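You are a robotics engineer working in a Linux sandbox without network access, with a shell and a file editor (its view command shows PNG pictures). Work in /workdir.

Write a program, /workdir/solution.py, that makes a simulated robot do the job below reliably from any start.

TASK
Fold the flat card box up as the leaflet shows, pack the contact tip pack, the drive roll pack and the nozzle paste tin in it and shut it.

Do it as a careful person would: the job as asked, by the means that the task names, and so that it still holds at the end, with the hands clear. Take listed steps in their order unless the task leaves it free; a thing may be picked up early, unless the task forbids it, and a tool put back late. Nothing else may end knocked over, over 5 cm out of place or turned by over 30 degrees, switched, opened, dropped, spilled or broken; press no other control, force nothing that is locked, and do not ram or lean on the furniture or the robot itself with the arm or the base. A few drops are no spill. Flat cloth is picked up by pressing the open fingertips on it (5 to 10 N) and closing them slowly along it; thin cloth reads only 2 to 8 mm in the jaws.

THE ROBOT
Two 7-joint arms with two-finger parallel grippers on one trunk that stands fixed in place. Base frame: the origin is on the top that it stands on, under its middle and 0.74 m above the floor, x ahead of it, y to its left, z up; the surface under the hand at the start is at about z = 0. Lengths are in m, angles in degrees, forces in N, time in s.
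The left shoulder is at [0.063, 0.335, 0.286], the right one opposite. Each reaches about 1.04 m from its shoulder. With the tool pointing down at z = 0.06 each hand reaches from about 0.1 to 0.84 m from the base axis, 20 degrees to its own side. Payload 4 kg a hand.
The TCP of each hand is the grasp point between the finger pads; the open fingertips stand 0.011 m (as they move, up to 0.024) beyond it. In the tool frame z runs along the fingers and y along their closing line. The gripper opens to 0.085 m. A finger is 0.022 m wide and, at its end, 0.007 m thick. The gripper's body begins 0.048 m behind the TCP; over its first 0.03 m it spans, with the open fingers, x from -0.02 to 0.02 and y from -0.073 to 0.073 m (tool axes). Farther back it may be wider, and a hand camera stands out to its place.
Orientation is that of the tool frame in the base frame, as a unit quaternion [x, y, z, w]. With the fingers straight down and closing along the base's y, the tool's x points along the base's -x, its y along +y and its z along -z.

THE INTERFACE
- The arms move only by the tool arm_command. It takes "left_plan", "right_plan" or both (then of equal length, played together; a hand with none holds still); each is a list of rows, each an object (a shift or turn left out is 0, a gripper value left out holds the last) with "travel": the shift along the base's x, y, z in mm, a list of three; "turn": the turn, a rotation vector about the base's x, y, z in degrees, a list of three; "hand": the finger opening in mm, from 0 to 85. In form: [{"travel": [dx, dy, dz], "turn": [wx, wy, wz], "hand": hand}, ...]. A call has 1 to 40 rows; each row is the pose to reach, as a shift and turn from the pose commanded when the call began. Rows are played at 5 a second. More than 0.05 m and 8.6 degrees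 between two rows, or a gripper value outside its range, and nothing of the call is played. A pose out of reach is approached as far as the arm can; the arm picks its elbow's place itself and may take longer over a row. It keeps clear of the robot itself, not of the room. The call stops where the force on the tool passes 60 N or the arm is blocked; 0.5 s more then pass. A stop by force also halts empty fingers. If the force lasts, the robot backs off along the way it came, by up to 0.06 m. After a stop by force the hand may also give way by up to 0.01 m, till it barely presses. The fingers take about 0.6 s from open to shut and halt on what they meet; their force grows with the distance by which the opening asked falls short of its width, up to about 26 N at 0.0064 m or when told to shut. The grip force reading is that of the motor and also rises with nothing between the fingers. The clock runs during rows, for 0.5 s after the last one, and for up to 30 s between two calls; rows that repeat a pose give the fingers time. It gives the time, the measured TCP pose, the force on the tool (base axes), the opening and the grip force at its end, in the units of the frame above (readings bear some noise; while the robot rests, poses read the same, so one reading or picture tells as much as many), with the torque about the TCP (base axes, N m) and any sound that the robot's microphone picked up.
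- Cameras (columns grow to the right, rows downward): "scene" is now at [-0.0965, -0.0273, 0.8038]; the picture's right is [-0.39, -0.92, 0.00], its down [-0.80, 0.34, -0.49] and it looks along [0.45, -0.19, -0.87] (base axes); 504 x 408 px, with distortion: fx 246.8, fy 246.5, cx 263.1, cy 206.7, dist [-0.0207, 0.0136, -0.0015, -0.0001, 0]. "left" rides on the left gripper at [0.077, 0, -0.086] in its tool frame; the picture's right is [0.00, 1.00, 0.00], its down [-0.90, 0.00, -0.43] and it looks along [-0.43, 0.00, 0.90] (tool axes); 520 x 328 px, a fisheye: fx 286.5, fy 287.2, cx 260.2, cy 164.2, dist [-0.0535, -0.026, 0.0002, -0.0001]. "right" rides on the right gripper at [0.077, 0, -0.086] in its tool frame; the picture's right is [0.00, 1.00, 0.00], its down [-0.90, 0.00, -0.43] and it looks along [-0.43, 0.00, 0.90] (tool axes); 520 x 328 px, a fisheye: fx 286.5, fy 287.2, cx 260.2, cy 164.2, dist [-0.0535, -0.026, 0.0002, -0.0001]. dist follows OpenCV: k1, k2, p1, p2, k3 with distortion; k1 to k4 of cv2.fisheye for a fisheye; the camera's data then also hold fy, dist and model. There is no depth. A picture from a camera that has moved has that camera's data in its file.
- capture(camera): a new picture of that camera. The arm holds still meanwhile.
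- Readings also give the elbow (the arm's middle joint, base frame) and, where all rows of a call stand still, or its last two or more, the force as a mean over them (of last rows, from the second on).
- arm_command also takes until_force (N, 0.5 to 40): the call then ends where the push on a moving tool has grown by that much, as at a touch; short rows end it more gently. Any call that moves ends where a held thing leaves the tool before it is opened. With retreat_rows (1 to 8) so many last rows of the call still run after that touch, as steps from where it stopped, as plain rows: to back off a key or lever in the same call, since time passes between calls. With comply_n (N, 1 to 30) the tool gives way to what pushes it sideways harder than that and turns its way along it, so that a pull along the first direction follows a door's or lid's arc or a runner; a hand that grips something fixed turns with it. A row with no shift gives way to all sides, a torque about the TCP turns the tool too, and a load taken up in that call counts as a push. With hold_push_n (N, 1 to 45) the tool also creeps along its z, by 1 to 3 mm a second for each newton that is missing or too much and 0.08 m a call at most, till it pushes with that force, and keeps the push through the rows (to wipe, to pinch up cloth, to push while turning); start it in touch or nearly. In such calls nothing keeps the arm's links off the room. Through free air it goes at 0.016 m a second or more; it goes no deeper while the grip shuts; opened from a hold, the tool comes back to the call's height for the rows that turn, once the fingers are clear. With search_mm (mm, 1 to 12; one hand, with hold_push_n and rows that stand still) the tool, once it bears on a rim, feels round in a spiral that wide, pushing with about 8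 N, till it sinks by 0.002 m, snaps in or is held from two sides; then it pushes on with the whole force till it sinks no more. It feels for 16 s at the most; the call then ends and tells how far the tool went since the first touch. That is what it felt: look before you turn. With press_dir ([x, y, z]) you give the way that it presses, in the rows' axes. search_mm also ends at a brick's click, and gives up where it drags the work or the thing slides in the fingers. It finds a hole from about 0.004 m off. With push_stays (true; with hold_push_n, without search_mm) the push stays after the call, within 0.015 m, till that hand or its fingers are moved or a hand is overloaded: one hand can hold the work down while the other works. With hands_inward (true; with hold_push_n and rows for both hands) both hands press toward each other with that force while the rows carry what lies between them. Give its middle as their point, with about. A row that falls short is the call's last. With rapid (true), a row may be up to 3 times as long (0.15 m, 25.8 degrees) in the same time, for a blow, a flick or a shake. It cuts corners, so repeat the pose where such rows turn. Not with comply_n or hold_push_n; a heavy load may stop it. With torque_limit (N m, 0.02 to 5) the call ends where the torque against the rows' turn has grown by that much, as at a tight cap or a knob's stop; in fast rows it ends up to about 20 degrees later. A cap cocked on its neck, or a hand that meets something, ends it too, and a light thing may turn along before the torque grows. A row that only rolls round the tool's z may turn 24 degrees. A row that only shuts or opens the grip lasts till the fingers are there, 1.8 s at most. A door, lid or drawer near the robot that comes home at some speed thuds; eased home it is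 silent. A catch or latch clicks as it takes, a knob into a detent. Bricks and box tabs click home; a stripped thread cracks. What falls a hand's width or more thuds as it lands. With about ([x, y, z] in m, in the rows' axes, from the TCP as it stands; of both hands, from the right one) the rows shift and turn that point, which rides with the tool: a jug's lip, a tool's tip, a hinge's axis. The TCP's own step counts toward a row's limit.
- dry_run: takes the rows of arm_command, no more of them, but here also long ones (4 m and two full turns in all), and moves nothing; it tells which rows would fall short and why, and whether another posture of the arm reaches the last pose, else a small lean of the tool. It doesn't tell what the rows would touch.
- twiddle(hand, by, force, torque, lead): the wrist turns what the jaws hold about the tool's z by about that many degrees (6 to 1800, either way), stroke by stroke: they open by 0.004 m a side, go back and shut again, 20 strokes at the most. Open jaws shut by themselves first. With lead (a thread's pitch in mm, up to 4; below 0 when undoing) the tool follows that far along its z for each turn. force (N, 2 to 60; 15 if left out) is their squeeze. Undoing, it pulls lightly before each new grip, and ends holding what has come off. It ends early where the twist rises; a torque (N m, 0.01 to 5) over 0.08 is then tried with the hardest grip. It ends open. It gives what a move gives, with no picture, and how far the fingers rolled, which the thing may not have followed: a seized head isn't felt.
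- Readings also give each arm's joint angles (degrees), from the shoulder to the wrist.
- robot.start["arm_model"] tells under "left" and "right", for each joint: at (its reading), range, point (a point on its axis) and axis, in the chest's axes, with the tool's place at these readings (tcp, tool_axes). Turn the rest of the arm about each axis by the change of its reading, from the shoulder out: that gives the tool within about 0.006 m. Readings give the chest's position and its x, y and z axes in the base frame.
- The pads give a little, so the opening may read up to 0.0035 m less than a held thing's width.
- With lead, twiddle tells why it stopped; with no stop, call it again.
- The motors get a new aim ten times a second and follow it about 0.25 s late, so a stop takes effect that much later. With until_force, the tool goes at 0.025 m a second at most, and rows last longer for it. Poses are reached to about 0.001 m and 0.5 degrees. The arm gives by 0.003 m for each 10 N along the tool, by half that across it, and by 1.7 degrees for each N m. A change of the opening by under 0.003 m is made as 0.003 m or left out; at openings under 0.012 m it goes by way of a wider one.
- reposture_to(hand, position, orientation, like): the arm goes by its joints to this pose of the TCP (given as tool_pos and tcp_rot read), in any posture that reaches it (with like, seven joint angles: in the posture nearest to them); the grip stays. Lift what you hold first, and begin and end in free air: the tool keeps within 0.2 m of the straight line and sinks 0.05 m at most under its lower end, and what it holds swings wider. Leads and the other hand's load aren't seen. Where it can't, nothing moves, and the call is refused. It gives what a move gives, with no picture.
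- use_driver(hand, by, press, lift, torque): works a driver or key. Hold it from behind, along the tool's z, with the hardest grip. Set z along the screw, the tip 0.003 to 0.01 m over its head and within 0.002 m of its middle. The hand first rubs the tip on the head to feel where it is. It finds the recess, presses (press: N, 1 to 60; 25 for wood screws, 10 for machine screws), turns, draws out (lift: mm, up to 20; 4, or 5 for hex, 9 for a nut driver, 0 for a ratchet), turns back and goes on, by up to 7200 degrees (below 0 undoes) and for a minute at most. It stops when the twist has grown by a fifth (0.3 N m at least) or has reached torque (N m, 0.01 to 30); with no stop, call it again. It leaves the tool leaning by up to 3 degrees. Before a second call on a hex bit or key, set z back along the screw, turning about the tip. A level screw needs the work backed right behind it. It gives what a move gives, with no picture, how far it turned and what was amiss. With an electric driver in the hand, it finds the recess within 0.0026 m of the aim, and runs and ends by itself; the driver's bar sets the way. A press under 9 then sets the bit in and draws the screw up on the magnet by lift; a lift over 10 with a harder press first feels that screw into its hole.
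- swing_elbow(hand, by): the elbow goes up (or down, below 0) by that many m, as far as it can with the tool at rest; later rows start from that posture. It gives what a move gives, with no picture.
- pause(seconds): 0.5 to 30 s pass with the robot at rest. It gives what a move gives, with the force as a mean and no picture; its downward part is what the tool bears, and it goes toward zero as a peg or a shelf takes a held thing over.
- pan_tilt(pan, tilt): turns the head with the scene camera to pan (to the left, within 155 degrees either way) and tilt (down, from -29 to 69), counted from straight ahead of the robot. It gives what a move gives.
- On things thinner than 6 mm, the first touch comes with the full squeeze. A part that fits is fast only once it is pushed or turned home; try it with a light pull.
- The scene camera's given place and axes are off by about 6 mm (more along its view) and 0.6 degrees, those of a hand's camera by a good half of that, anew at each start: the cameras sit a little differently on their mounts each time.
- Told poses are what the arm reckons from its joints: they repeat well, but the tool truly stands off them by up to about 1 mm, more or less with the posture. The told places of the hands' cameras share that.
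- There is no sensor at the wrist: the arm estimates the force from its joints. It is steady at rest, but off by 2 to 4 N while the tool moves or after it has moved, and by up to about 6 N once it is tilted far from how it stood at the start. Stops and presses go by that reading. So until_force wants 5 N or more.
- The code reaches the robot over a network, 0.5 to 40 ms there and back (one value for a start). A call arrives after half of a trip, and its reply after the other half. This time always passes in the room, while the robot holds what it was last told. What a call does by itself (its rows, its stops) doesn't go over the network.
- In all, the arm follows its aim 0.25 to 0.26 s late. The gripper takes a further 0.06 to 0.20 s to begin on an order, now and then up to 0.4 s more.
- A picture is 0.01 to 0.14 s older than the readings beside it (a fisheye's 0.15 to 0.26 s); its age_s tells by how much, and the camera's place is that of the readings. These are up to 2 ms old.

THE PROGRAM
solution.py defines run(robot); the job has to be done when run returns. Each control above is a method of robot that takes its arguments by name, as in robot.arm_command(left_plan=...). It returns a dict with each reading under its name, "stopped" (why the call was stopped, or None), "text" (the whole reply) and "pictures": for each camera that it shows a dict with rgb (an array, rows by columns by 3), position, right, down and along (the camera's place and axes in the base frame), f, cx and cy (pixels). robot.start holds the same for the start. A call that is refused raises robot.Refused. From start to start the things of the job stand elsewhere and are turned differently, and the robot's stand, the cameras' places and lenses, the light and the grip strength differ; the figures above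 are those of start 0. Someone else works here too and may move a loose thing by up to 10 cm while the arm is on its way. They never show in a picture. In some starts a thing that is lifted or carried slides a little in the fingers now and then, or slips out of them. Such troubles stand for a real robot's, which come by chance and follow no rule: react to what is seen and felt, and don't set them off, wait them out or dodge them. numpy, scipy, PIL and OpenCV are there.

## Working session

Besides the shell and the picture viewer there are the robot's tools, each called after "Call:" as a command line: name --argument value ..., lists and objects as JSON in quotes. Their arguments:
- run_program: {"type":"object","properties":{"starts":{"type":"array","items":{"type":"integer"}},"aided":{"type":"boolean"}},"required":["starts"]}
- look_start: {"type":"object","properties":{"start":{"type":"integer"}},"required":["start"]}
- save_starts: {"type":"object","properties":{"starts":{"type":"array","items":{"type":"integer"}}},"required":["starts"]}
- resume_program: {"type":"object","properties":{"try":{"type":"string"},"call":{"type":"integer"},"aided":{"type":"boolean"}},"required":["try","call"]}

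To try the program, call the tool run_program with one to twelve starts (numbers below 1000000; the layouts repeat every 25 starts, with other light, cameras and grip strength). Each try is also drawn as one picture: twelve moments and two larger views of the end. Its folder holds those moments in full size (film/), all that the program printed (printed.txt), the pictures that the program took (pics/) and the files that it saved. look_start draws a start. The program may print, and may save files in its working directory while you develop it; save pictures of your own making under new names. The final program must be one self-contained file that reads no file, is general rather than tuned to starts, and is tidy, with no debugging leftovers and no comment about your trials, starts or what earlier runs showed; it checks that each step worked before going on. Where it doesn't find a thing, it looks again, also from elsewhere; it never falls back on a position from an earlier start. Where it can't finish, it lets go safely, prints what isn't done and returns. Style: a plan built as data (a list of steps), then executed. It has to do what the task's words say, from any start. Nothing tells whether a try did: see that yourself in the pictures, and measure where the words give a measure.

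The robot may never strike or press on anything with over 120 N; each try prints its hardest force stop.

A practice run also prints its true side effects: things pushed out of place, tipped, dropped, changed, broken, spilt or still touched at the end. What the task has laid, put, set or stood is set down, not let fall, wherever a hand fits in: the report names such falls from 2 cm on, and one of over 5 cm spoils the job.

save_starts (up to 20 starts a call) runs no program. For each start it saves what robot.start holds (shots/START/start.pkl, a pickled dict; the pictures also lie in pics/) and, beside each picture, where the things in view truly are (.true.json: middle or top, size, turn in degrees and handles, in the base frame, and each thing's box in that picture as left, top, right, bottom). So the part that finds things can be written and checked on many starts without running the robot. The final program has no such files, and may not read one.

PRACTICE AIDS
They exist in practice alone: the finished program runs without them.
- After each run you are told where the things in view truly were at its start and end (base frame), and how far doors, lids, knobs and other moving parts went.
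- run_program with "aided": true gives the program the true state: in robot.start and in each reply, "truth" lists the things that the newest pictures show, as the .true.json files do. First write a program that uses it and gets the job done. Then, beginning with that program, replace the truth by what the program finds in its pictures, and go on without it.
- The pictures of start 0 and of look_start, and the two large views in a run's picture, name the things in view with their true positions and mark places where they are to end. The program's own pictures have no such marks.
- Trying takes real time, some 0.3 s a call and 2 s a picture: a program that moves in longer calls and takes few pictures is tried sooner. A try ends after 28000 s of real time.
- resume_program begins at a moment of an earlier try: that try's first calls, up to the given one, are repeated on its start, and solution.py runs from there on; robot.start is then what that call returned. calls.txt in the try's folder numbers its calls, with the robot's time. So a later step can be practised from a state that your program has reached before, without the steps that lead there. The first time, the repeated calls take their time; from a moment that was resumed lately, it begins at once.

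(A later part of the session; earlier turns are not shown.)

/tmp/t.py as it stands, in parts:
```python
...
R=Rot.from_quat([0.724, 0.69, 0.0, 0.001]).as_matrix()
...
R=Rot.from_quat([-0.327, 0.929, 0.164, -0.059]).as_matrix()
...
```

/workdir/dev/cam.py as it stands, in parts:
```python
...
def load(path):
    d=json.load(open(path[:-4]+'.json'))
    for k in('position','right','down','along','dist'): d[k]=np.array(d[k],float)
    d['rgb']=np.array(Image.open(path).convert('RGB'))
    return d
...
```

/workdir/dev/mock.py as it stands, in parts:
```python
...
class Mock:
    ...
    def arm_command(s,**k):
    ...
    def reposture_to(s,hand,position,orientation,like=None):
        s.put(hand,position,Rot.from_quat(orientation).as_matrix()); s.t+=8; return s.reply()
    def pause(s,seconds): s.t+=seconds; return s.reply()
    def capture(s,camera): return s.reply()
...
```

View /workdir/pics/v.png

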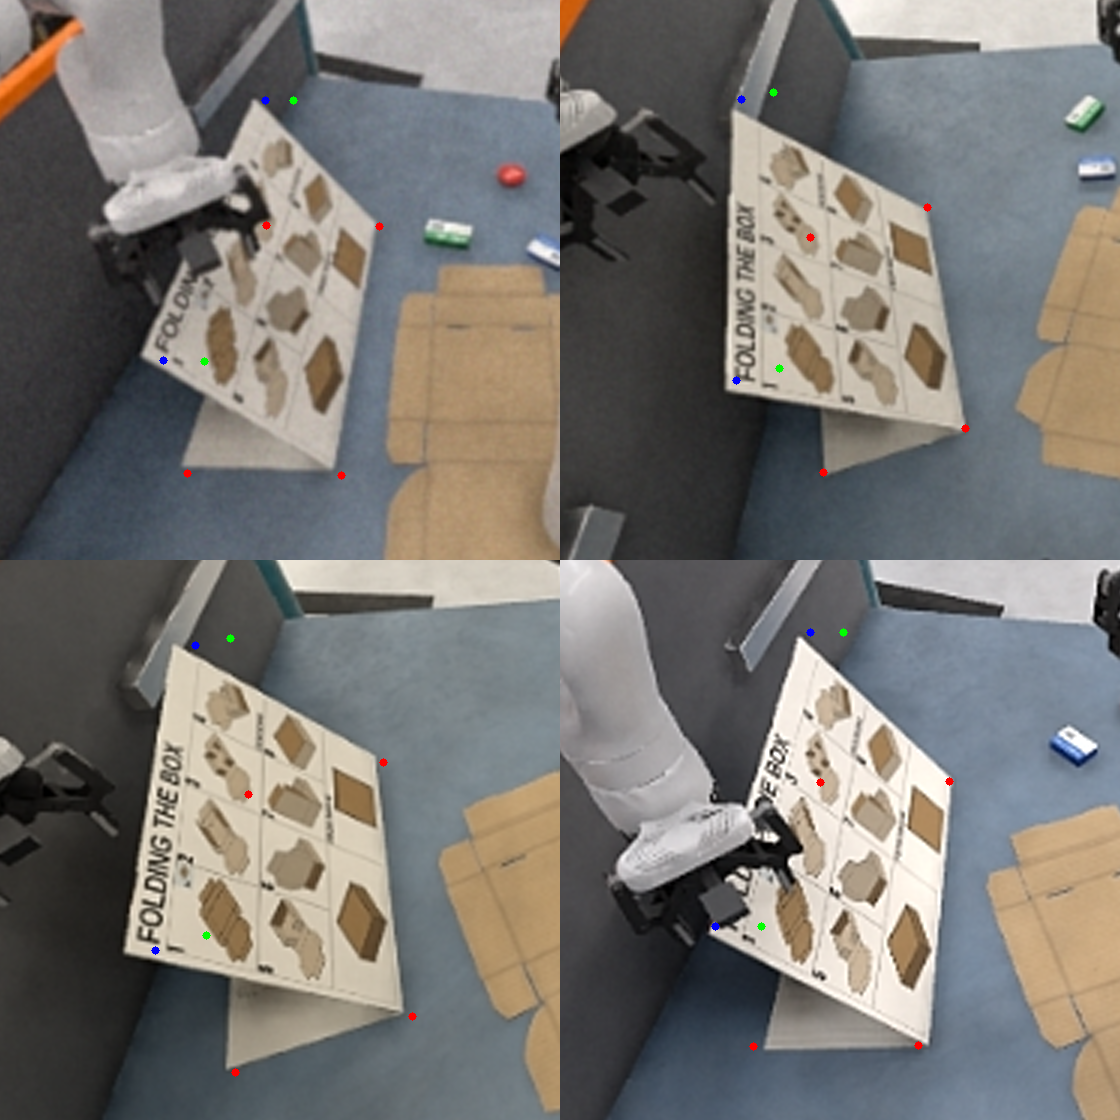

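```bash
mkdir -p /workdir/src; cd /workdir
cat > src/a_geometry.py <<'EOF'
"""Fold a flat mailer box, pack three spares in it and shut it.

Lengths are in mm and angles in degrees. A pose is a 4x4 matrix; that of a hand has its origin
at the tip of the shut fingers. The box frame lies under the middle of the box's floor, with y
toward the lid.
"""
from dataclasses import dataclass, field, replace
from itertools import product

import cv2
import numpy as np
from scipy import ndimage
from scipy.optimize import least_squares
from scipy.spatial.transform import Rotation

X, Y, Z = np.eye(3)
HANDS = ("left", "right")
OTHER = {"left": "right", "right": "left"}


class Trouble(Exception):
    """A step did not go as it should."""


# ---------------------------------------------------------------- geometry

def vec(*values):
    return np.array(values, float)


def unit(v):
    return v / np.linalg.norm(v, axis=-1, keepdims=True)


def cos_sin(angle):
    return np.cos(np.radians(angle)), np.sin(np.radians(angle))


def turn(axis, angle):
    return Rotation.from_rotvec(unit(axis) * np.radians(angle)).as_matrix()


def pose(place, axes=np.eye(3)):
    result = np.eye(4)
    result[:3, :3], result[:3, 3] = axes, place
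    return result


def flat_pose(x, y, yaw):
    return pose([x, y, 0], turn(Z, yaw))


def yaw_of(frame):
    return np.degrees(np.arctan2(frame[1, 0], frame[0, 0]))


def wrap(angle):
    return (angle + 180) % 360 - 180


def apply(frame, points):
    return points @ frame[:3, :3].T + frame[:3, 3]


def unapply(frame, points):
    return (points - frame[:3, 3]) @ frame[:3, :3]


def about(point, axis, angle):
    rotation = turn(axis, angle)
    return pose(point - rotation @ point, rotation)


def shifted(frame, shift):
    return pose(shift) @ frame


def upright(camera_side, toward=X, lean=0):
    """Axes of a hand that points down, with its wrist leaning `toward` a level direction."""
    return turn(np.cross(Z, toward), lean) @ np.column_stack([camera_side, np.cross(-Z, camera_side), -Z])


def between(first, last, share):
    spin = Rotation.from_matrix(last[:3, :3] @ first[:3, :3].T).as_rotvec()
    return pose(first[:3, 3] + share * (last[:3, 3] - first[:3, 3]),
                Rotation.from_rotvec(share * spin).as_matrix() @ first[:3, :3])


def apart(first, last):
    """Distance and angle between two poses."""
    cosine = (np.trace(last[:3, :3] @ first[:3, :3].T) - 1) / 2
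    return np.linalg.norm(last[:3, 3] - first[:3, 3]), np.degrees(np.arccos(np.clip(cosine, -1, 1)))


def block_distance(points, frame, half):
    beyond = np.abs(unapply(frame, points)) - half
    return np.linalg.norm(np.maximum(beyond, 0), axis=-1) + np.minimum(beyond.max(-1), 0)


def rod_distance(points, start, end, radius):
    along = end - start
    share = np.clip((points - start) @ along / (along @ along), 0, 1)
    return np.linalg.norm(points - start - share[..., None] * along, axis=-1) - radius


EOF
cat > src/b_arm.py <<'EOF'
# ---------------------------------------------------------------- the arms

SHOULDER = {"left": vec(60, 330, 285.8), "right": vec(60, -330, 285.8)}
JOINT_SIGN = {"left": vec(-1, 1, 1, 1, 1, 1, 1), "right": vec(1, 1, -1, 1, -1, 1, -1)}
JOINT_LOW = vec(-175, -126, -175, 2, -175, -117, -175)
JOINT_HIGH = vec(175, 126, 175, 145, 175, 117, 175)
UPPER_ARM, FOREARM, WRIST_TO_TIP, TCP_TO_TIP = 420.8, 314.3, 333.5, 24.0
SWIVELS = vec(0, -15, 15, -30, 30, -50, 50)
ARM_RADIUS = 50

# Balls that cover the hand: x, y, distance behind the tip, radius, share of the opening added to y.
HAND_BALLS = np.array(
    [(0, side * y, back, radius, side * share) for side in (-1, 1) for y, back, radius, share in
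     ((3.5, 10, 10, .5), (4, 29, 12, .5), (12, 52, 18, .5), (40, 84, 24, .13), (32, 108, 26, .15))]
    + [(0, 0, 85, 24, 0), (0, 0, 135, 41, 0), (-38, 0, 127, 24, 0), (78, 0, 124, 25, 0), (57, -24, 178, 30, 0),
       (57, 24, 178, 30, 0), (0, 0, 185, 47, 0), (0, 0, 235, 48, 0), (0, 0, 285, 50, 0), (0, 0, 333, 54, 0)])
BALL_RADII = np.r_[HAND_BALLS[:, 3], np.full(9, ARM_RADIUS)]


def tip_retreat(opening):
    """How far the fingertips draw back along the hand as they open."""
    return 57.15 * (0.9947 - np.sqrt(1 - (opening / 114.3 - 0.103) ** 2))


def spin_matrix(angle, i, j):
    result = np.zeros(np.shape(angle) + (3, 3))
    result[..., 3 - i - j, 3 - i - j] = 1
    result[..., i, i] = result[..., j, j] = np.cos(angle)
    result[..., j, i] = np.sin(angle)
    result[..., i, j] = -np.sin(angle)
    return result


def swing(first, second):
    """Rotation about z by one angle and then about y by another, in radians."""
    return spin_matrix(first, 0, 1) @ spin_matrix(second, 2, 0)


def forward(hand, joints):
    """Hand poses and elbows for joint angles."""
    q = np.moveaxis(np.radians(joints * JOINT_SIGN[hand]), -1, 0)
    upper = swing(q[0], q[1])
    fore = upper @ swing(q[2], q[3])
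    tool = fore @ swing(q[4], q[5]) @ spin_matrix(q[6], 0, 1) * vec(-1, -1, 1)
    elbow = SHOULDER[hand] + UPPER_ARM * upper[..., 2]
    poses = np.zeros(tool.shape[:-2] + (4, 4))
    poses[..., :3, :3], poses[..., 3, 3] = tool, 1
    poses[..., :3, 3] = elbow + FOREARM * fore[..., 2] + WRIST_TO_TIP * tool[..., 2]
    return poses, elbow


def inverse(hand, poses, swivels=SWIVELS):
    """Joint angles [..., swivel, wrist flip, 7], elbows [..., swivel, 3] and the reach to spare."""
    reach = poses[..., None, :3, 3] - WRIST_TO_TIP * poses[..., None, :3, 2] - SHOULDER[hand]
    length = np.linalg.norm(reach, axis=-1, keepdims=True)
    line, span = reach / length, np.clip(length, 120, UPPER_ARM + FOREARM - 0.5)
    along = (UPPER_ARM ** 2 - FOREARM ** 2 + span ** 2) / (2 * span)
    up = unit(Z - line * line[..., 2:])
    cosine, sine = cos_sin(swivels[:, None])
    upper = along * line + np.sqrt(UPPER_ARM ** 2 - along ** 2) * (cosine * up + sine * np.cross(line, up))
    ahead = np.where((upper[..., :2] * line[..., :2]).sum(-1) < 0, -1, 1)
    q1 = np.arctan2(ahead * upper[..., 1], ahead * upper[..., 0])
    q2 = ahead * np.arccos(np.clip(upper[..., 2] / UPPER_ARM, -1, 1))
    frame = swing(q1, q2)
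    fore = np.einsum("...ji,...j->...i", frame, unit(span * line - upper))
    q3, q4 = np.arctan2(fore[..., 1], fore[..., 0]), np.arccos(np.clip(fore[..., 2], -1, 1))
    rest = np.swapaxes(frame @ swing(q3, q4), -1, -2) @ (poses[..., None, :3, :3] * vec(-1, -1, 1))
    joints = [np.stack([q1, q2, q3, q4, np.arctan2(flip * rest[..., 1, 2], flip * rest[..., 0, 2]),
                        flip * np.arccos(np.clip(rest[..., 2, 2], -1, 1)),
                        np.arctan2(flip * rest[..., 2, 1], -flip * rest[..., 2, 0])], -1) for flip in (1, -1)]
    return (np.degrees(np.stack(joints, -2)) * JOINT_SIGN[hand], SHOULDER[hand] + upper,
            UPPER_ARM + FOREARM - length[..., 0, 0])


def nearest_posture(hand, target, joints):
    options = inverse(hand, target, np.arange(-120, 121, 2.))[0].reshape(-1, 7)
    return options[np.argmin(((options - joints) ** 2).sum(-1))]


def hand_balls(poses, opening):
    local = np.stack(np.broadcast_arrays(
        HAND_BALLS[:, 0], HAND_BALLS[:, 1] + HAND_BALLS[:, 4] * np.asarray(opening)[..., None], -HAND_BALLS[:, 2]), -1)
    return local @ np.swapaxes(poses[..., :3, :3], -1, -2) + poses[..., None, :3, 3]


def arm_balls(hand, poses, elbow):
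    wrist = poses[..., :3, 3] - WRIST_TO_TIP * poses[..., :3, 2]
    return np.stack([elbow + share * (wrist - elbow) for share in (.8, .6, .4, .2, 0)]
                    + [elbow + share * (SHOULDER[hand] - elbow) for share in (.17, .34, .5, .67)], -2)


def body_balls(hand, joints, opening):
    poses, elbow = forward(hand, joints)
    return np.concatenate([hand_balls(poses, opening), arm_balls(hand, poses, elbow)], -2)


def body_gap(first, second):
    """Clearance between each of some bodies [n, balls, 3] and each of some others [m, balls, 3]."""
    a, b = first.reshape(-1, 3), second.reshape(-1, 3)
    gaps = np.sqrt(np.maximum((a * a).sum(1)[:, None] + (b * b).sum(1) - 2 * a @ b.T, 0))
    gaps = gaps.reshape(first.shape[:2] + second.shape[:2]) - BALL_RADII
    return (gaps.min(3) - BALL_RADII[:, None]).min(1)


EOF
cat > src/c_world.py <<'EOF'
# ---------------------------------------------------------------- the box and the room

CARD = 3.0
SIDE_X, EAR_Y, WALL_Y, WALL_HEIGHT, WALL_TOP = 86.5, 73.3, 76.6, 53.0, 7.0
LID_Y, FLAP_Y, WING_X, TUCK = 129.6, 273.0, 82.0, 45.0
INNER_EDGE = -188.0


@dataclass
class Panel:
    parent: str
    hinge: np.ndarray    # a point of the crease, in the flat blank
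    out: np.ndarray      # from the crease toward the free edge
    outline: np.ndarray


def blank_panels():
    def panel(parent, hinge, out, outline):
        return Panel(parent, vec(*hinge, CARD / 2), out, np.array([(*point, CARD / 2) for point in outline], float))

    def both_halves(half):
        return half + [(-x, y) for x, y in reversed(half)]

    top, inner, edge = -WALL_Y - WALL_HEIGHT, -WALL_Y - WALL_HEIGHT - WALL_TOP, SIDE_X + WALL_HEIGHT
    panels = {
        "floor": panel(None, (0, 0), X, both_halves([(SIDE_X, -WALL_Y), (SIDE_X, WALL_Y)])),
        "front": panel("floor", (0, -WALL_Y), -Y, both_halves([(88, top), (88, -WALL_Y)])),
        "top": panel("front", (0, top), -Y, both_halves([(82, inner), (82, top)])),
        "inner": panel("top", (0, inner), -Y, both_halves([(82, INNER_EDGE), (82, inner)])),
        "back": panel("floor", (0, WALL_Y), Y, both_halves([(88, WALL_Y), (88, LID_Y)])),
        "lid": panel("back", (0, LID_Y), Y, both_halves([(WING_X, LID_Y), (WING_X, FLAP_Y)])),
        "flap": panel("lid", (0, FLAP_Y), Y, both_halves([(78, FLAP_Y), (67, FLAP_Y + TUCK)]))}
    for sx in (1, -1):
        panels["side", sx] = panel("floor", (sx * SIDE_X, 0), sx * X, [
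            (sx * SIDE_X, -EAR_Y), (sx * edge, -EAR_Y), (sx * edge, EAR_Y), (sx * SIDE_X, EAR_Y)])
        for sy in (1, -1):
            panels["ear", sx, sy] = panel(("side", sx), (sx * SIDE_X, sy * EAR_Y), sy * Y, [
                (sx * x, sy * y) for x, y in ((89.5, EAR_Y), (139, EAR_Y), (139, 114), (131, 132), (89.5, 132))])
        curve = [(WING_X + TUCK * sine, 185 - 52 * cosine) for cosine, sine in zip(*cos_sin(np.arange(0, 91, 15)))]
        panels["wing", sx] = panel("lid", (sx * WING_X, 200), sx * X, [
            (sx * x, y) for x, y in curve + [(WING_X + TUCK, 245), (WING_X, 268)]])
    return panels


PANELS = blank_panels()


def panel_frames(angles):
    """For each panel, what takes a point of the flat blank to its place in the box frame."""
    frames = {None: np.eye(4)}
    for name, panel in PANELS.items():
        frames[name] = frames[panel.parent] @ about(panel.hinge, np.cross(panel.out, Z), angles.get(name, 0))
    return frames


def panel_blocks(angles):
    frames, blocks = panel_frames(angles), []
    for name, panel in PANELS.items():
        low, high = panel.outline.min(0), panel.outline.max(0)
        blocks.append((frames[name] @ pose((low + high) / 2), (high - low + CARD * Z) / 2))
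    return blocks


LEAFLET_FACE = np.array([(-210, -96.5, 0), (210, -96.5, 0), (210, 56, 265), (-210, 56, 265)], float)
LEAFLET_PLANES = np.array([(1, 0, 0, 210), (-1, 0, 0, 210), (0, 0, 1, 266), (0, -1, 0, 96.5), (0, 1, 0, 96.5),
                           (0, -0.867, 0.499, 84), (0, 0.989, 0.151, 97)])
TRUNK_RODS = [(vec(0, 0, -50), vec(0, 0, 40), 56), (vec(-15, 0, 100), vec(-170, 0, 780), 37),
              (vec(-170, 0, 800), vec(-97, 0, 800), 90)] + [(top * vec(1, 1, 0), top, 52) for top in SHOULDER.values()]
TRUNK_PLATE = (pose([-25, 0, 85]), vec(120, 32, 16))


@dataclass
class Scene:
    """What is known of the things on the table."""
    box: np.ndarray = None
    angles: dict = field(default_factory=dict)
    leaflet: np.ndarray = None
    items: dict = field(default_factory=dict)

    def distance(self, points):
        """From the points to the trunk, the leaflet and the loose items."""
        gaps = [rod_distance(points, *rod) for rod in TRUNK_RODS] + [block_distance(points, *TRUNK_PLATE)]
        if self.leaflet is not None:
            gaps.append((unapply(self.leaflet, points) @ LEAFLET_PLANES[:, :3].T - LEAFLET_PLANES[:, 3]).max(-1))
        gaps += [block_distance(points, frame, ITEMS[name].size * vec(.5, .5, 1)) for name, frame in self.items.items()]
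        return np.min(gaps, 0)

    def box_distance(self, points):
        local = unapply(self.box, points)
        return np.min([block_distance(local, *block) for block in panel_blocks(self.angles)], 0)


@dataclass
class Item:
    size: np.ndarray
    round: bool = False


ITEMS = {"contact tip pack": Item(vec(62, 42, 18)),
         "drive roll pack": Item(vec(75, 40, 18)),
         "nozzle paste tin": Item(vec(50, 50, 19), True)}


EOF
cat > src/d_plan.py <<'EOF'
# ---------------------------------------------------------------- choosing postures and routes

@dataclass
class Way:
    """One way for a hand to do something: the poses that it passes, in the frame of the thing."""
    poses: np.ndarray
    opening: float = 0
    cost: float = 0
    detail: dict = field(default_factory=dict)
    hand: str = None
    joints: np.ndarray = None
    merit: float = -9


def rate(hand, ways, frame, scene):
    """Those of the ways that the hand can take, best first, each with its posture and merit."""
    poses = frame @ np.array([way.poses for way in ways])
    opening = np.array([way.opening for way in ways], float)[:, None]
    span = np.linalg.norm(poses[..., :3, 3] - WRIST_TO_TIP * poses[..., :3, 2] - SHOULDER[hand], axis=-1)
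    kept = np.flatnonzero((span.min(1) > 255) & (span.max(1) < 722))
    if not len(kept):
        return []
    room = (scene.distance(hand_balls(poses[kept], opening[kept])) - HAND_BALLS[:, 3]).min((1, 2))
    kept, room = kept[room > 6], room[room > 6]
    if not len(kept):
        return []
    joints, elbow, spare = inverse(hand, poses[kept])
    for k in range(1, joints.shape[1]):
        flipped = np.abs(joints[:, k, :, 0, 4] - joints[:, k - 1, :, 0, 4]) > 90
        joints[:, k] = np.where(flipped[..., None, None], joints[:, k, :, ::-1], joints[:, k])
    margin = (np.minimum(joints - JOINT_LOW, JOINT_HIGH - joints) * vec(1, 1, 1, 3, 1, 1, 1)).min((1, 4))
    jump = np.abs(np.diff(joints[..., :5], axis=1, prepend=joints[:, :1, ..., :5])).max((1, 4))
    jump = np.maximum(jump, np.abs(np.diff(joints[..., 6], axis=1, prepend=joints[:, :1, ..., 6])).max(1) - 90)
    arm_room = (scene.distance(arm_balls(hand, poses[kept][:, :, None], elbow)) - ARM_RADIUS).min((1, 3))
    slack = np.minimum(np.minimum(margin / 25, (75 - jump) / 30), arm_room[..., None] / 40)
    slack = np.minimum(slack, np.minimum(np.minimum(room / 22, spare.min(1) / 45), 1)[:, None, None])
    twist = np.abs(joints[..., 4]).max(1)
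    merit = np.where(slack > 0.28, slack - np.abs(SWIVELS)[:, None] / 250 - twist / 900, -9).reshape(len(kept), -1)
    joints = joints.reshape(joints.shape[:2] + (-1, 7))
    rated = [replace(ways[index], hand=hand, joints=joints[k, :, merit[k].argmax()], merit=merit[k].max() - ways[index].cost)
             for k, index in enumerate(kept) if merit[k].max() > -9]
    return sorted(rated, key=lambda way: -way.merit)


def best_single(ways, frame, scene):
    rated = [way for hand in HANDS for way in rate(hand, ways, frame, scene)[:1]]
    return max(rated, key=lambda way: way.merit, default=None)


def best_pair(works, holds, frame, scene):
    """The best working way and holding way that leave room for each other, and their merit."""
    best = (None, None, -9)
    for hand in HANDS:
        workers = rate(hand, works, frame, scene)[:16]
        holders = rate(OTHER[hand], holds, frame, scene) if workers else []
        if not holders:
            continue
        held = body_balls(OTHER[hand], np.array([way.joints[-1] for way in holders]), 0)
        hold_merit = np.array([way.merit for way in holders])
        for work in workers:
            if work.merit <= best[2]:
                break
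            gap = body_gap(body_balls(hand, work.joints, work.opening), held).min(0)
            merit = np.minimum(np.minimum(work.merit, hold_merit + 0.1), gap / 30) + 0.05 * (hold_merit - 1)
            merit[gap < 9] = -9
            if merit.max() > best[2]:
                best = (work, holders[merit.argmax()], merit.max())
    return best


class Router:
    """Finds joint-space routes for one arm through free air."""

    def __init__(self, hand, scene, opening, other_body):
        self.hand, self.scene, self.opening, self.other_body = hand, scene, opening, other_body

    def room(self, joints):
        balls = body_balls(self.hand, joints, self.opening)
        gaps = np.minimum(self.scene.distance(balls), balls[..., 2])
        if self.scene.box is not None:
            gaps = np.minimum(gaps, self.scene.box_distance(balls))
        return np.minimum((gaps - BALL_RADII).min(-1), body_gap(balls, self.other_body[None])[:, 0])

    def clear(self, route):
        """Whether the route has ample room, or at least as much as its ends while it is near them."""
        samples = np.vstack([np.linspace(a, b, int(np.abs(b - a).max() / 2.5) + 2) for a, b in zip(route, route[1:])])
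        room = self.room(samples)
        wanted = np.min([least + 0.8 * np.abs(samples - end).max(-1) for end, least in self.ends], 0)
        return bool((room >= np.minimum(wanted, 30)).all())

    def lifted(self, joints, rng):
        target = forward(self.hand, joints)[0]
        shift = rng.normal(0, 1, 3) * vec(50, 50, 0) + rng.uniform(30, 330) * Z
        target = shifted(target, shift) @ pose(np.zeros(3), turn(rng.normal(size=3), rng.uniform(0, 25)))
        return nearest_posture(self.hand, target, joints)

    def route(self, start, goal):
        self.ends = list(zip((start, goal), self.room(np.array([start, goal])) - 3))
        if self.clear([start, goal]):
            return [start, goal]
        rng = np.random.default_rng(0)
        trees = ([[start]], [[goal]])
        found = []
        for attempt in range(500):
            mine, theirs = trees[attempt % 2], trees[1 - attempt % 2]
            branch = mine[rng.integers(len(mine)) if attempt > 60 else 0]
            blend = rng.uniform(0, 0.7) * (rng.random() < 0.6)
            via = self.lifted(branch[-1] + blend * (theirs[0][0] - branch[-1]), rng)
            if (via < JOINT_LOW + 6).any() or (via > JOINT_HIGH - 6).any() or not self.clear([branch[-1], via]):
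                continue
            mine.append(branch + [via])
            for rest in sorted(theirs, key=lambda other: np.abs(other[-1] - via).max())[:3] + theirs[:1]:
                if self.clear([via, rest[-1]]):
                    found.append((mine[-1] + rest[::-1])[::1 - 2 * (attempt % 2)])
            if found and attempt > 24:
                return min(found, key=lambda route: np.linalg.norm(np.diff(route, axis=0), axis=1).sum())
        return None

    def strides(self, route):
        """The route in strides so short that the tool keeps near the straight line of each."""
        stops = []
        for a, b in zip(route, route[1:]):
            tips = forward(self.hand, np.linspace(a, b, 9))[0][:, :3, 3]
            bow = rod_distance(tips, tips[0], tips[-1] + 1e-3, 0).max()
            if bow > 90 or tips[:, 2].min() < tips[[0, -1], 2].min() - 25 or np.abs(b - a).max() > 120:
                stops += self.strides([a, (a + b) / 2, b])
            else:
                stops.append(b)
        return stops


EOF
cat > src/e_rig.py <<'EOF'
# ---------------------------------------------------------------- driving the robot

class Rig:
    """The robot in this program's units, with the poses last commanded."""

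    def __init__(self, robot):
        self.robot, self.reading = robot, robot.start
        self.aim = {hand: self.measured(hand) for hand in HANDS}
        self.home = {hand: self.posture(hand) for hand in HANDS}

    def measured(self, hand):
        axes = Rotation.from_quat(self.reading[hand + "_tcp_rot"]).as_matrix()
        return pose(1000 * np.array(self.reading[hand + "_tool_pos"]) + TCP_TO_TIP * axes[:, 2], axes)

    def force(self, hand):
        return np.array(self.reading[hand + "_contact_force"])

    def opening(self, hand):
        return 1000 * self.reading[hand + "_gripper_width"]

    def posture(self, hand):
        return nearest_posture(hand, self.aim[hand], np.array(self.reading[hand + "_joint angles"]))

    def body(self, hand):
        return body_balls(hand, self.posture(hand), self.opening(hand))

    def take(self, reply, hands, may_stop=False):
        self.reading = reply
        log_reply(reply)
        if reply["stopped"] or "out of reach" in reply["text"]:
            self.aim.update({hand: self.measured(hand) for hand in hands})
            if not may_stop:
                raise Trouble(f"the arm stopped: {reply['stopped'] or 'out of reach'}")

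    def rows(self, hand, waypoints, step):
        """Poses and openings, one for each row; a waypoint is a pose or a pose with an opening."""
        rows, last = [], self.aim[hand]
        for waypoint in waypoints:
            target, opening = waypoint if isinstance(waypoint, tuple) else (waypoint, None)
            distance, angle = apart(last, target)
            count = max(1, int(np.ceil(max(distance / step, angle / 8) - 1e-6)))
            rows += [(between(last, target, (k + 1) / count), opening) for k in range(count)]
            last = target
        return rows

    def play(self, plans, step=30, **options):
        """Moves the hands together, each through its waypoints."""
        rows = {hand: self.rows(hand, waypoints, step) for hand, waypoints in plans.items()}
        count = max(map(len, rows.values()))
        for first in range(0, count, 40):
            arguments = {}
            for hand, all_rows in rows.items():
                begin, plan = self.aim[hand], []
                for k in range(first, min(first + 40, count)):
                    target, opening = all_rows[min(k, len(all_rows) - 1)]
                    spin = Rotation.from_matrix(target[:3, :3] @ begin[:3, :3].T).as_rotvec()
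                    plan.append({"travel": ((target - begin) @ vec(0, 0, -TCP_TO_TIP, 1))[:3].tolist(),
                                 "turn": np.degrees(spin).tolist()})
                    if opening is not None:
                        plan[-1]["hand"] = float(opening)
                arguments[hand + "_plan"], self.aim[hand] = plan, target
            self.take(self.robot.arm_command(**arguments, **options), plans, "until_force" in options)
            if self.reading["stopped"]:
                return

    def move(self, hand, *waypoints, **options):
        self.play({hand: waypoints}, **options)

    def nudge(self, hand, shift, **options):
        self.move(hand, shifted(self.aim[hand], shift), **options)

    def grip(self, hand, opening):
        self.move(hand, (self.aim[hand], opening))

    def wait(self, seconds):
        self.take(self.robot.pause(seconds=seconds), ())

    def bear(self, hand, direction, force):
        """Pushes on along the direction till the hand bears on something with that force."""
        for _ in range(5):
            felt = -self.force(hand) @ direction
            lag = (self.aim[hand] - self.measured(hand))[:3, 3] @ direction
            if felt > force - 2:
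                return lag
            self.nudge(hand, direction * min((force - felt) / np.clip(felt / max(lag, .5), 1.2, 3.5), 7), step=4)
        raise Trouble("the hand found nothing to bear on")

    def travel(self, hand, goal, scene):
        """Takes the arm to the posture through free air; False if there is no route."""
        router = Router(hand, scene, self.opening(hand), self.body(OTHER[hand]))
        start = self.posture(hand)
        if np.abs(goal - start).max() < 0.5:
            return True
        route = router.route(start, goal)
        if route is None:
            return False
        for joints in router.strides(route):
            target = forward(hand, joints)[0]
            reply = self.robot.reposture_to(
                hand=hand, position=(apply(target, -TCP_TO_TIP * Z) / 1000).tolist(),
                orientation=Rotation.from_matrix(target[:3, :3]).as_quat().tolist(), like=joints.tolist())
            self.aim[hand] = target
            self.take(reply, [hand])
            log_stride(self, hand, joints)
        return True


EOF
cat > dev/debug.py <<'EOF'
np.set_printoptions(precision=1,suppress=True,linewidth=150)
def log_reply(o):
    for l in o['text'].split('\n'):
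        k=l.split(':')[0]
        if k in('clock','chest position','chest axes','head pan, tilt') or k.startswith(('left_','right_')) or 'joints allow' in k or 'as much as was asked' in l or not l: continue
        print('   !',l[:170])
def log_stride(rig,h,q):
    d=np.array(rig.reading[h+'_joint angles'])-q
    if np.abs(d).max()>12 or VERBOSE: print('  stride',h,rig.reading['clock'],np.round(q),'off',np.round(d))
VERBOSE=False
TN={'front wall':'front','wall top':'top','inner wall':'inner','back wall':'back','lid':'lid','lid flap':'flap'}
for _n,_s in(('right',1),('left',-1)):
    TN[_n+' side']=('side',_s); TN[_n+' lid wing']=('wing',_s); TN[_n+' front ear']=('ear',_s,-1); TN[_n+' back ear']=('ear',_s,1)
def short(k): return k if isinstance(k,str) else 'RL'[k[1]<0]+('' if len(k)<3 else 'bf'[k[2]<0])+k[0]
def use_truth(scene,T,tag='',only=None,keep=False):
    out=[]
    for t in T:
        n=t['name']; f=flat_pose(t['centre'][0]*1000,t['centre'][1]*1000,t.get('yaw',0))
        if 'now' in t:
            k=TN[n[14:]]; scene.angles[k]=t['now']
            if abs(t['now'])>1.5 and (only is None or any(o in short(k) for o in only)): out.append(f"{short(k)}={t['now']:.0f}")
        elif n=='flat card box':
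            if scene.box is not None:
                d=unapply(scene.box,f[:3,3]); a=wrap(yaw_of(f)-yaw_of(scene.box))
                if np.linalg.norm(d)>1.5 or abs(a)>1.1 or t['tilt']: out.append(f"MOVED {d[:2]} {a:.0f} tilt {t['tilt']}")
            if not keep: scene.box=f
        elif n=='leaflet': scene.leaflet=f
        elif n in ITEMS: scene.items[n]=f
    if tag is not None: print('  look',tag,' '.join(sorted(out)))
def look(rig,scene,cam='scene',tag='',only=None,keep=False):
    use_truth(scene,rig.robot.capture(camera=cam)['truth'],tag,only,keep)
def rep(rig,scene,h,tag=''):
    m=unapply(scene.box,rig.measured(h)[:3,3]); a=unapply(scene.box,rig.aim[h][:3,3])
    print(f"{tag} {h[0]} t={rig.reading['clock']} tip={m} err={m-a} F={rig.force(h)@scene.box[:3,:3]} w={rig.opening(h):.1f}")
EOF
grep -o "'[a-z_ ]*joint[a-z_ ]*'" <(python3 -c "
import pickle;print(list(pickle.load(open('shots/12/start.pkl','rb'))))")
```

```text
'left_joint angles'
'right_joint angles'
```

```bash
cd /workdir; cat > src/g_ops.py <<'EOF'
# ---------------------------------------------------------------- ways to work on the box

def crease_frame(name, slide=0):
    """On the table under a crease of the flat blank, with x toward the panel's free edge."""
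    panel = PANELS[name]
    along = np.cross(Z, panel.out)
    return pose(panel.hinge * vec(1, 1, 0) + slide * along, np.column_stack([panel.out, along, Z]))


def tip_extent(axes, direction):
    """Half the extent of the shut fingertips in a direction."""
    return 11 * abs(axes[:, 0] @ direction) + 7 * abs(axes[:, 1] @ direction)


def stances(camera_sides, leans=(0, -12, 12, -24, 24)):
    """Hand axes for work on a crease along y, each with its cost."""
    return [(upright(side, Y, lean), abs(lean) / 160) for side in camera_sides for lean in leans]


def holding_ways(points, states):
    """Ways to press the card down with shut fingers, clear of the panels in all of the states."""
    ways = []
    for (x, y), lean, bearing, spin in product(points, (12, 26, 40), range(0, 360, 45), range(0, 360, 90)):
        axes = upright(turn(Z, bearing + spin) @ X, turn(Z, bearing) @ X, lean)
        down = pose([x, y, CARD + tip_extent(axes, Z)], axes)
        ways.append(Way(np.array([shifted(down, 75 * Z), down]), cost=lean / 300))
    poses = np.array([[shifted(way.poses[1], rise * Z) for rise in (0, 25, 50)] for way in ways])
    balls, room = hand_balls(poses, 0), np.inf
    for angles in states:
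        frames = panel_frames(angles)
        for name, block in zip(PANELS, panel_blocks(angles)):
            if frames[name][2, 2] < 0.99:
                room = np.minimum(room, (block_distance(balls, *block) - HAND_BALLS[:, 3]).min((1, 2)))
    return [way for way, clear in zip(ways, np.broadcast_to(room, len(ways)) > 5) if clear]


def lifting_ways(name, length, slides, keys, opening=0):
    ways = []
    for slide, (axes, cost) in product(slides, stances((Y, -Y))):
        frame = crease_frame(name, slide)
        poses = [frame @ pose([out, 0, up], axes) for out, up in [(length + 14, 80), (length + 14, 3)] + keys]
        ways.append(Way(np.array(poses), opening, cost + abs(slide) / 600, {"frame": frame, "axes": axes}))
    return ways


class Stroke:
    """Poses of the working hand in the plane across a crease."""

    def __init__(self, way, box):
        self.frame, self.axes = box @ way.detail["frame"], way.detail["axes"]
        self.out = self.frame[:3, 0]

    def at(self, out, up, opening=0):
        """The inner face of the inner finger is `out` from the crease, and its lowest point `up`."""
        place = vec(out + tip_extent(self.axes, X) + opening / 2, 0, up + tip_extent(self.axes, Z))
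        return self.frame @ pose(place + tip_retreat(opening) * self.axes[:, 2], self.axes), opening


def catch_edge(rig, hand, stroke, length, force):
    """Sets the fingers on the table against a panel's edge; gives where they are aimed across the crease."""
    rig.move(hand, stroke.at(length + 6, 6))
    rig.move(hand, stroke.at(length + 6, -0.5), stroke.at(length - 3, -0.5), step=4)
    rig.bear(hand, -stroke.out, force)
    return (rig.aim[hand] - stroke.at(0, 0)[0])[:3, 3] @ stroke.out


def fold_over(rig, hand, stroke, length, angle, dwell, force=13, radius=33):
    reach = catch_edge(rig, hand, stroke, length, force)
    def on_face(a):
        cosine, sine = cos_sin(a)
        return stroke.at(radius * cosine + 1.5 * sine, 1.5 + radius * sine - 1.5 * cosine)
    arc = [stroke.at(reach - (length - (length - reach) * 1) * (1 - cosine), reach * sine) for cosine, sine in zip(*cos_sin(np.arange(5, 56, 5)))]
    rig.move(hand, *arc, *map(on_face, np.linspace(80, angle, 8)), step=8)
    rig.wait(dwell)
    rig.move(hand, *map(on_face, np.linspace(angle, 80, 5)[1:]), stroke.at(22, 32), stroke.at(22, 80))


def ear_ways(sx, sy):
    ways = []
    for axes, cost in stances((Y, -Y)):
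        frame = crease_frame(("side", sx))
        poses = [frame @ pose([out, sx * sy * along, up], axes) for out, along, up in
                 ((50, 111, 85), (50, 111, 24), (-10, 85, 24), (-2, 40, 24), (-2, 40, 85))]
        ways.append(Way(np.array(poses), 50, cost, {"frame": frame, "axes": axes, "end": sx * sy}))
    return ways


def fold_ear(rig, hand, way, box, opening=50, radius=38, height=24):
    stroke = Stroke(way, box)
    def at(out, along, up, opening):
        target, _ = stroke.at(out, up, opening)
        return shifted(target, stroke.frame[:3, 1] * way.detail["end"] * along), opening
    def on_ear(angle):
        cosine, sine = cos_sin(angle)
        return at(-radius * sine + 1.5 * cosine + 3.5 * np.tanh(4 * cosine),
                  EAR_Y + radius * cosine + 1.5 * sine + 11 * np.tanh(3 * sine), height, opening)
    rig.move(hand, at(20, EAR_Y + radius, 85, opening), at(20, EAR_Y + radius, height, opening))
    rig.move(hand, *map(on_ear, range(0, 136, 15)), step=12)
    shut = at(-8.5, EAR_Y - 33, height, 0)
    rig.move(hand, at(-20, EAR_Y - 25, height, 25), shut, shut, shut)
    rig.move(hand, at(-28.5, EAR_Y - 33, height, 40), at(-28.5, EAR_Y - 33, height, 40), at(-28.5, EAR_Y - 33, 85, 40))


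EOF
cat > dev/e.py <<'EOF'
def start(robot,saved=None):
    rig=Rig(robot); sc=Scene()
    if saved:
        sc.box=flat_pose(*saved['box']); sc.leaflet=flat_pose(*saved['leaflet']); sc.angles=dict(saved['angles']); sc.items={k:flat_pose(*v) for k,v in saved['items'].items()}
    else: use_truth(sc,robot.start['truth'])
    rig.home={h:nearest_posture(h,pose(p,upright(-X)),vec(*q)) for h,p,q in(('left',[544,-3,330],[32.6, 40.9, -4.9, 42.6, 3.2, 96.6, 144.0]),('right',[413,-554,261],[-10.7, 17.1, 29.4, 92.0, -8.7, 73.1, -138.4]))}
    return rig,sc
def lift(rig,h):
    z=rig.aim[h][2,3]
    if z<75: rig.nudge(h,(80-z)*Z)
def go(rig,sc,goals):
    order=list(goals)
    for plan in (order,order[::-1]):
        if rig.travel(plan[0],goals[plan[0]],sc):
            if len(plan)==1 or rig.travel(plan[1],goals[plan[1]],sc): return
    h=OTHER[order[0]]
    assert rig.travel(h,rig.home[h],sc)
    for h in order: assert rig.travel(h,goals[h],sc)
held={}
def pair(rig,sc,works,holds,force=24):
    w,h,m=best_pair(works,holds,sc.box,sc)
    if held:
        keep=[x for x in holds if np.allclose(x.poses,held['way'].poses)]
        w2,h2,m2=best_pair(works,keep,sc.box,sc) if keep else (None,None,-9)
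        if m2>max(m-.25,0) and h2.hand==held['way'].hand:
            print('pair keep',round(m2,2),w2.hand,w2.poses[1][:3,3],w2.poses[1][:3,2]); lift(rig,w2.hand)
            if rig.travel(w2.hand,w2.joints[0],sc): return w2
    print('pair',round(m,2),w.hand,w.poses[1][:3,3],w.poses[1][:3,2],'hold',h.poses[1][:3,3],h.poses[1][:3,2])
    for x in HANDS: lift(rig,x)
    if rig.opening(h.hand)>3: rig.grip(h.hand,0)
    go(rig,sc,{h.hand:h.joints[0],w.hand:w.joints[0]})
    rig.move(h.hand,shifted(sc.box@h.poses[1],8*Z)); rig.nudge(h.hand,-12*Z,step=5); rig.bear(h.hand,-Z,force)
    held['way']=h
    return w
def run(robot):
    rig,sc=start(robot)
    pts=list(product((-50,-25,0,25,50),(-45,0,45)))
    for sx in(1,-1):
        n=('side',sx)
        works=lifting_ways(n,53,(0,-30,30),[(10,35),(-22,22),(30,80)])
        holds=holding_ways(pts,[{**sc.angles,n:a} for a in(90,115,140)])
        w=pair(rig,sc,works,holds)
        fold_over(rig,w.hand,Stroke(w,sc.box),53,150,6); look(rig,sc,w.hand,'side'); sc.angles[n]=80
    for sx,sy in product((-1,1),(1,-1)):
        n=('ear',sx,sy)
        holds=holding_ways(pts,[{**sc.angles,n:a} for a in(90,130,170)])
        w=pair(rig,sc,ear_ways(sx,sy),holds)
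        fold_ear(rig,w.hand,w,sc.box); rig.wait(.5); look(rig,sc,w.hand,'ear'); sc.angles[n]=90
    look(rig,sc)
EOF
cat > dev/mk.sh <<'EOF'
#!/bin/bash
cd /workdir; cat src/[a-e]_*.py src/g_*.py dev/debug.py dev/e.py > solution.py
EOF
cat > dev/mock.py <<'EOF'
"""Kinematic stand-in for the robot: catches crashes and unreachable rows."""
import sys, pickle, json, numpy as np, runpy, time
from scipy.spatial.transform import Rotation as Rot
G=runpy.run_path('/workdir/solution.py')
class Mock:
    class Refused(Exception): pass
    def __init__(s,n):
        s.start=pickle.load(open(f'/workdir/shots/{n}/start.pkl','rb'))
        s.start['truth']=json.load(open(f'/workdir/shots/{n}/pics/000_scene.true.json'))['things']
        s.st={k:v for k,v in s.start.items()}; s.n=0; s.t=0; s.st['truth']=[]
    def reply(s):
        s.n+=1; o=dict(s.st); o.update(stopped=None,text='',clock=round(s.t,1)); return o
    def put(s,h,p,R,like=None):
        T=G['pose'](np.array(p)*1000+24*R[:,2],R)
        q=G['nearest_posture'](h,T,np.array(like if like is not None else s.st[h+'_joint angles']))
        m=np.minimum(q-G['JOINT_LOW'],G['JOINT_HIGH']-q).min()
        if m<2 or G['inverse'](h,T)[2]<2: print('REACH',s.n+1,h,np.round(p,3),round(m),file=sys.stderr)
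        s.st[h+'_tool_pos']=list(p); s.st[h+'_tcp_rot']=Rot.from_matrix(R).as_quat().tolist(); s.st[h+'_joint angles']=q
    def arm_command(s,**k):
        for h in('left','right'):
            rows=k.get(h+'_plan')
            if not rows: continue
            p=np.array(s.st[h+'_tool_pos']); R=Rot.from_quat(s.st[h+'_tcp_rot']).as_matrix(); last=np.zeros(3)
            for i,r in enumerate(rows):
                t=np.array(r.get('travel',[0,0,0])); assert np.linalg.norm(t-last)<=50.01; last=t
                assert 0<=r.get('hand',0)<=85
                if 'hand' in r: s.st[h+'_gripper_width']=r['hand']/1000
                if i%3==0 or i==len(rows)-1: s.put(h,p+t/1000,Rot.from_rotvec(np.radians(r.get('turn',[0,0,0]))).as_matrix()@R)
            s.t+=.5+.2*len(rows)
        return s.reply()
    def reposture_to(s,hand,position,orientation,like=None):
        s.t+=1+np.abs(np.array(like)-s.st[hand+'_joint angles']).max()/30
        s.put(hand,position,Rot.from_quat(orientation).as_matrix(),like); return s.reply()
    def pause(s,seconds): s.t+=seconds; return s.reply()
    def capture(s,camera): return s.reply()
    def pan_tilt(s,pan,tilt): return s.reply()
G['Rig'].bear=lambda s,h,d,f: s.nudge(h,d*5) or 5
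m=Mock(int(sys.argv[1])); t=time.time()
G['run'](m)
print('mock ok',m.n,'calls',round(m.t),'s; cpu',round(time.time()-t))
EOF
dev/mk.sh; python3 dev/mock.py 12
```

```text
Traceback (most recent call last):
  File "/workdir/dev/mock.py", line 39, in <module>
    G['run'](m)
    ~~~~~~~~^^^
  File "/workdir/solution.py", line 723, in run
    rig,sc=start(robot)
           ~~~~~^^^^^^^
  File "/workdir/solution.py", line 692, in start
    else: use_truth(sc,robot.start['truth'])
          ~~~~~~~~~^^^^^^^^^^^^^^^^^^^^^^^^^
  File "/workdir/solution.py", line 671, in use_truth
    n=t['name']; f=flat_pose(t['centre'][0]*1000,t['centre'][1]*1000,t.get('yaw',0))
                             ~^^^^^^^^^^
KeyError: 'centre'
```

```bash
cd /workdir; python3 - <<'EOF'
import re
p='src/g_ops.py'; s=open(p).read()
s=s.replace("stroke.at(reach - (length - (length - reach) * 1) * (1 - cosine), reach * sine)","stroke.at(reach * cosine, reach * sine)")
open(p,'w').write(s)
p='dev/debug.py'; s=open(p).read()
s=s.replace("        n=t['name']; f=","        if 'centre' not in t: continue\n        n=t['name']; f=").replace("VERBOSE=False","VERBOSE=True")
open(p,'w').write(s)
EOF
dev/mk.sh; python3 dev/mock.py 12
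```

```text
  look  
pair 0.87 left [153.5  30.    3. ] [ 0.  0. -1.] hold [-50.  -45.    5.3] [ 0.   0.2 -1. ]
  stride right 3.7 [-20.  22.  15. 110. -10.  55. -77.] off [-0. -0. -0.  0.  0. -0. -0.]
  stride right 6.8 [-29.  19.   0. 132.  -7.  40. -16.] off [-0. -0. -0.  0.  0.  0.  0.]
  stride left 10.3 [ 38.  39. -10.  26.  -3. 101.  66.] off [-0.  0.  0. -0. -0.  0.  0.]
  stride left 13.8 [60. 56.  0. 53. -0. 70. -9.] off [ 0.  0. -0. -0.  0.  0. -0.]
  look side 
pair 0.75 right [-153.5    0.     3. ] [ 0.   0.4 -0.9] hold [50.   0.   4.5] [-0.  -0.2 -1. ]
  stride left 36.2 [ 66.  48.  -0.  58.   3.  69. -57.] off [ 0.  0.  0. -0. -0.  0.  0.]
  stride left 39.0 [  70.   55.    0.   58.    5.   56. -111.] off [ 0. -0.  0.  0. -0. -0.  0.]
  stride right 40.7 [-50.  23.  -0. 133.  -1.  47.  -1.] off [-0. -0.  0.  0. -0.  0.  0.]
  look side Traceback (most recent call last):
  File "/workdir/dev/mock.py", line 39, in <module>
    G['run'](m)
    ~~~~~~~~^^^
  File "/workdir/solution.py", line 735, in run
    w=pair(rig,sc,ear_ways(sx,sy),holds)
  File "/workdir/solution.py", line 716, in pair
    print('pair',round(m,2),w.hand,w.poses[1][:3,3],w.poses[1][:3,2],'hold',h.poses[1][:3,3],h.poses[1][:3,2])
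                            ^^^^^^
AttributeError: 'NoneType' object has no attribute 'hand'
```

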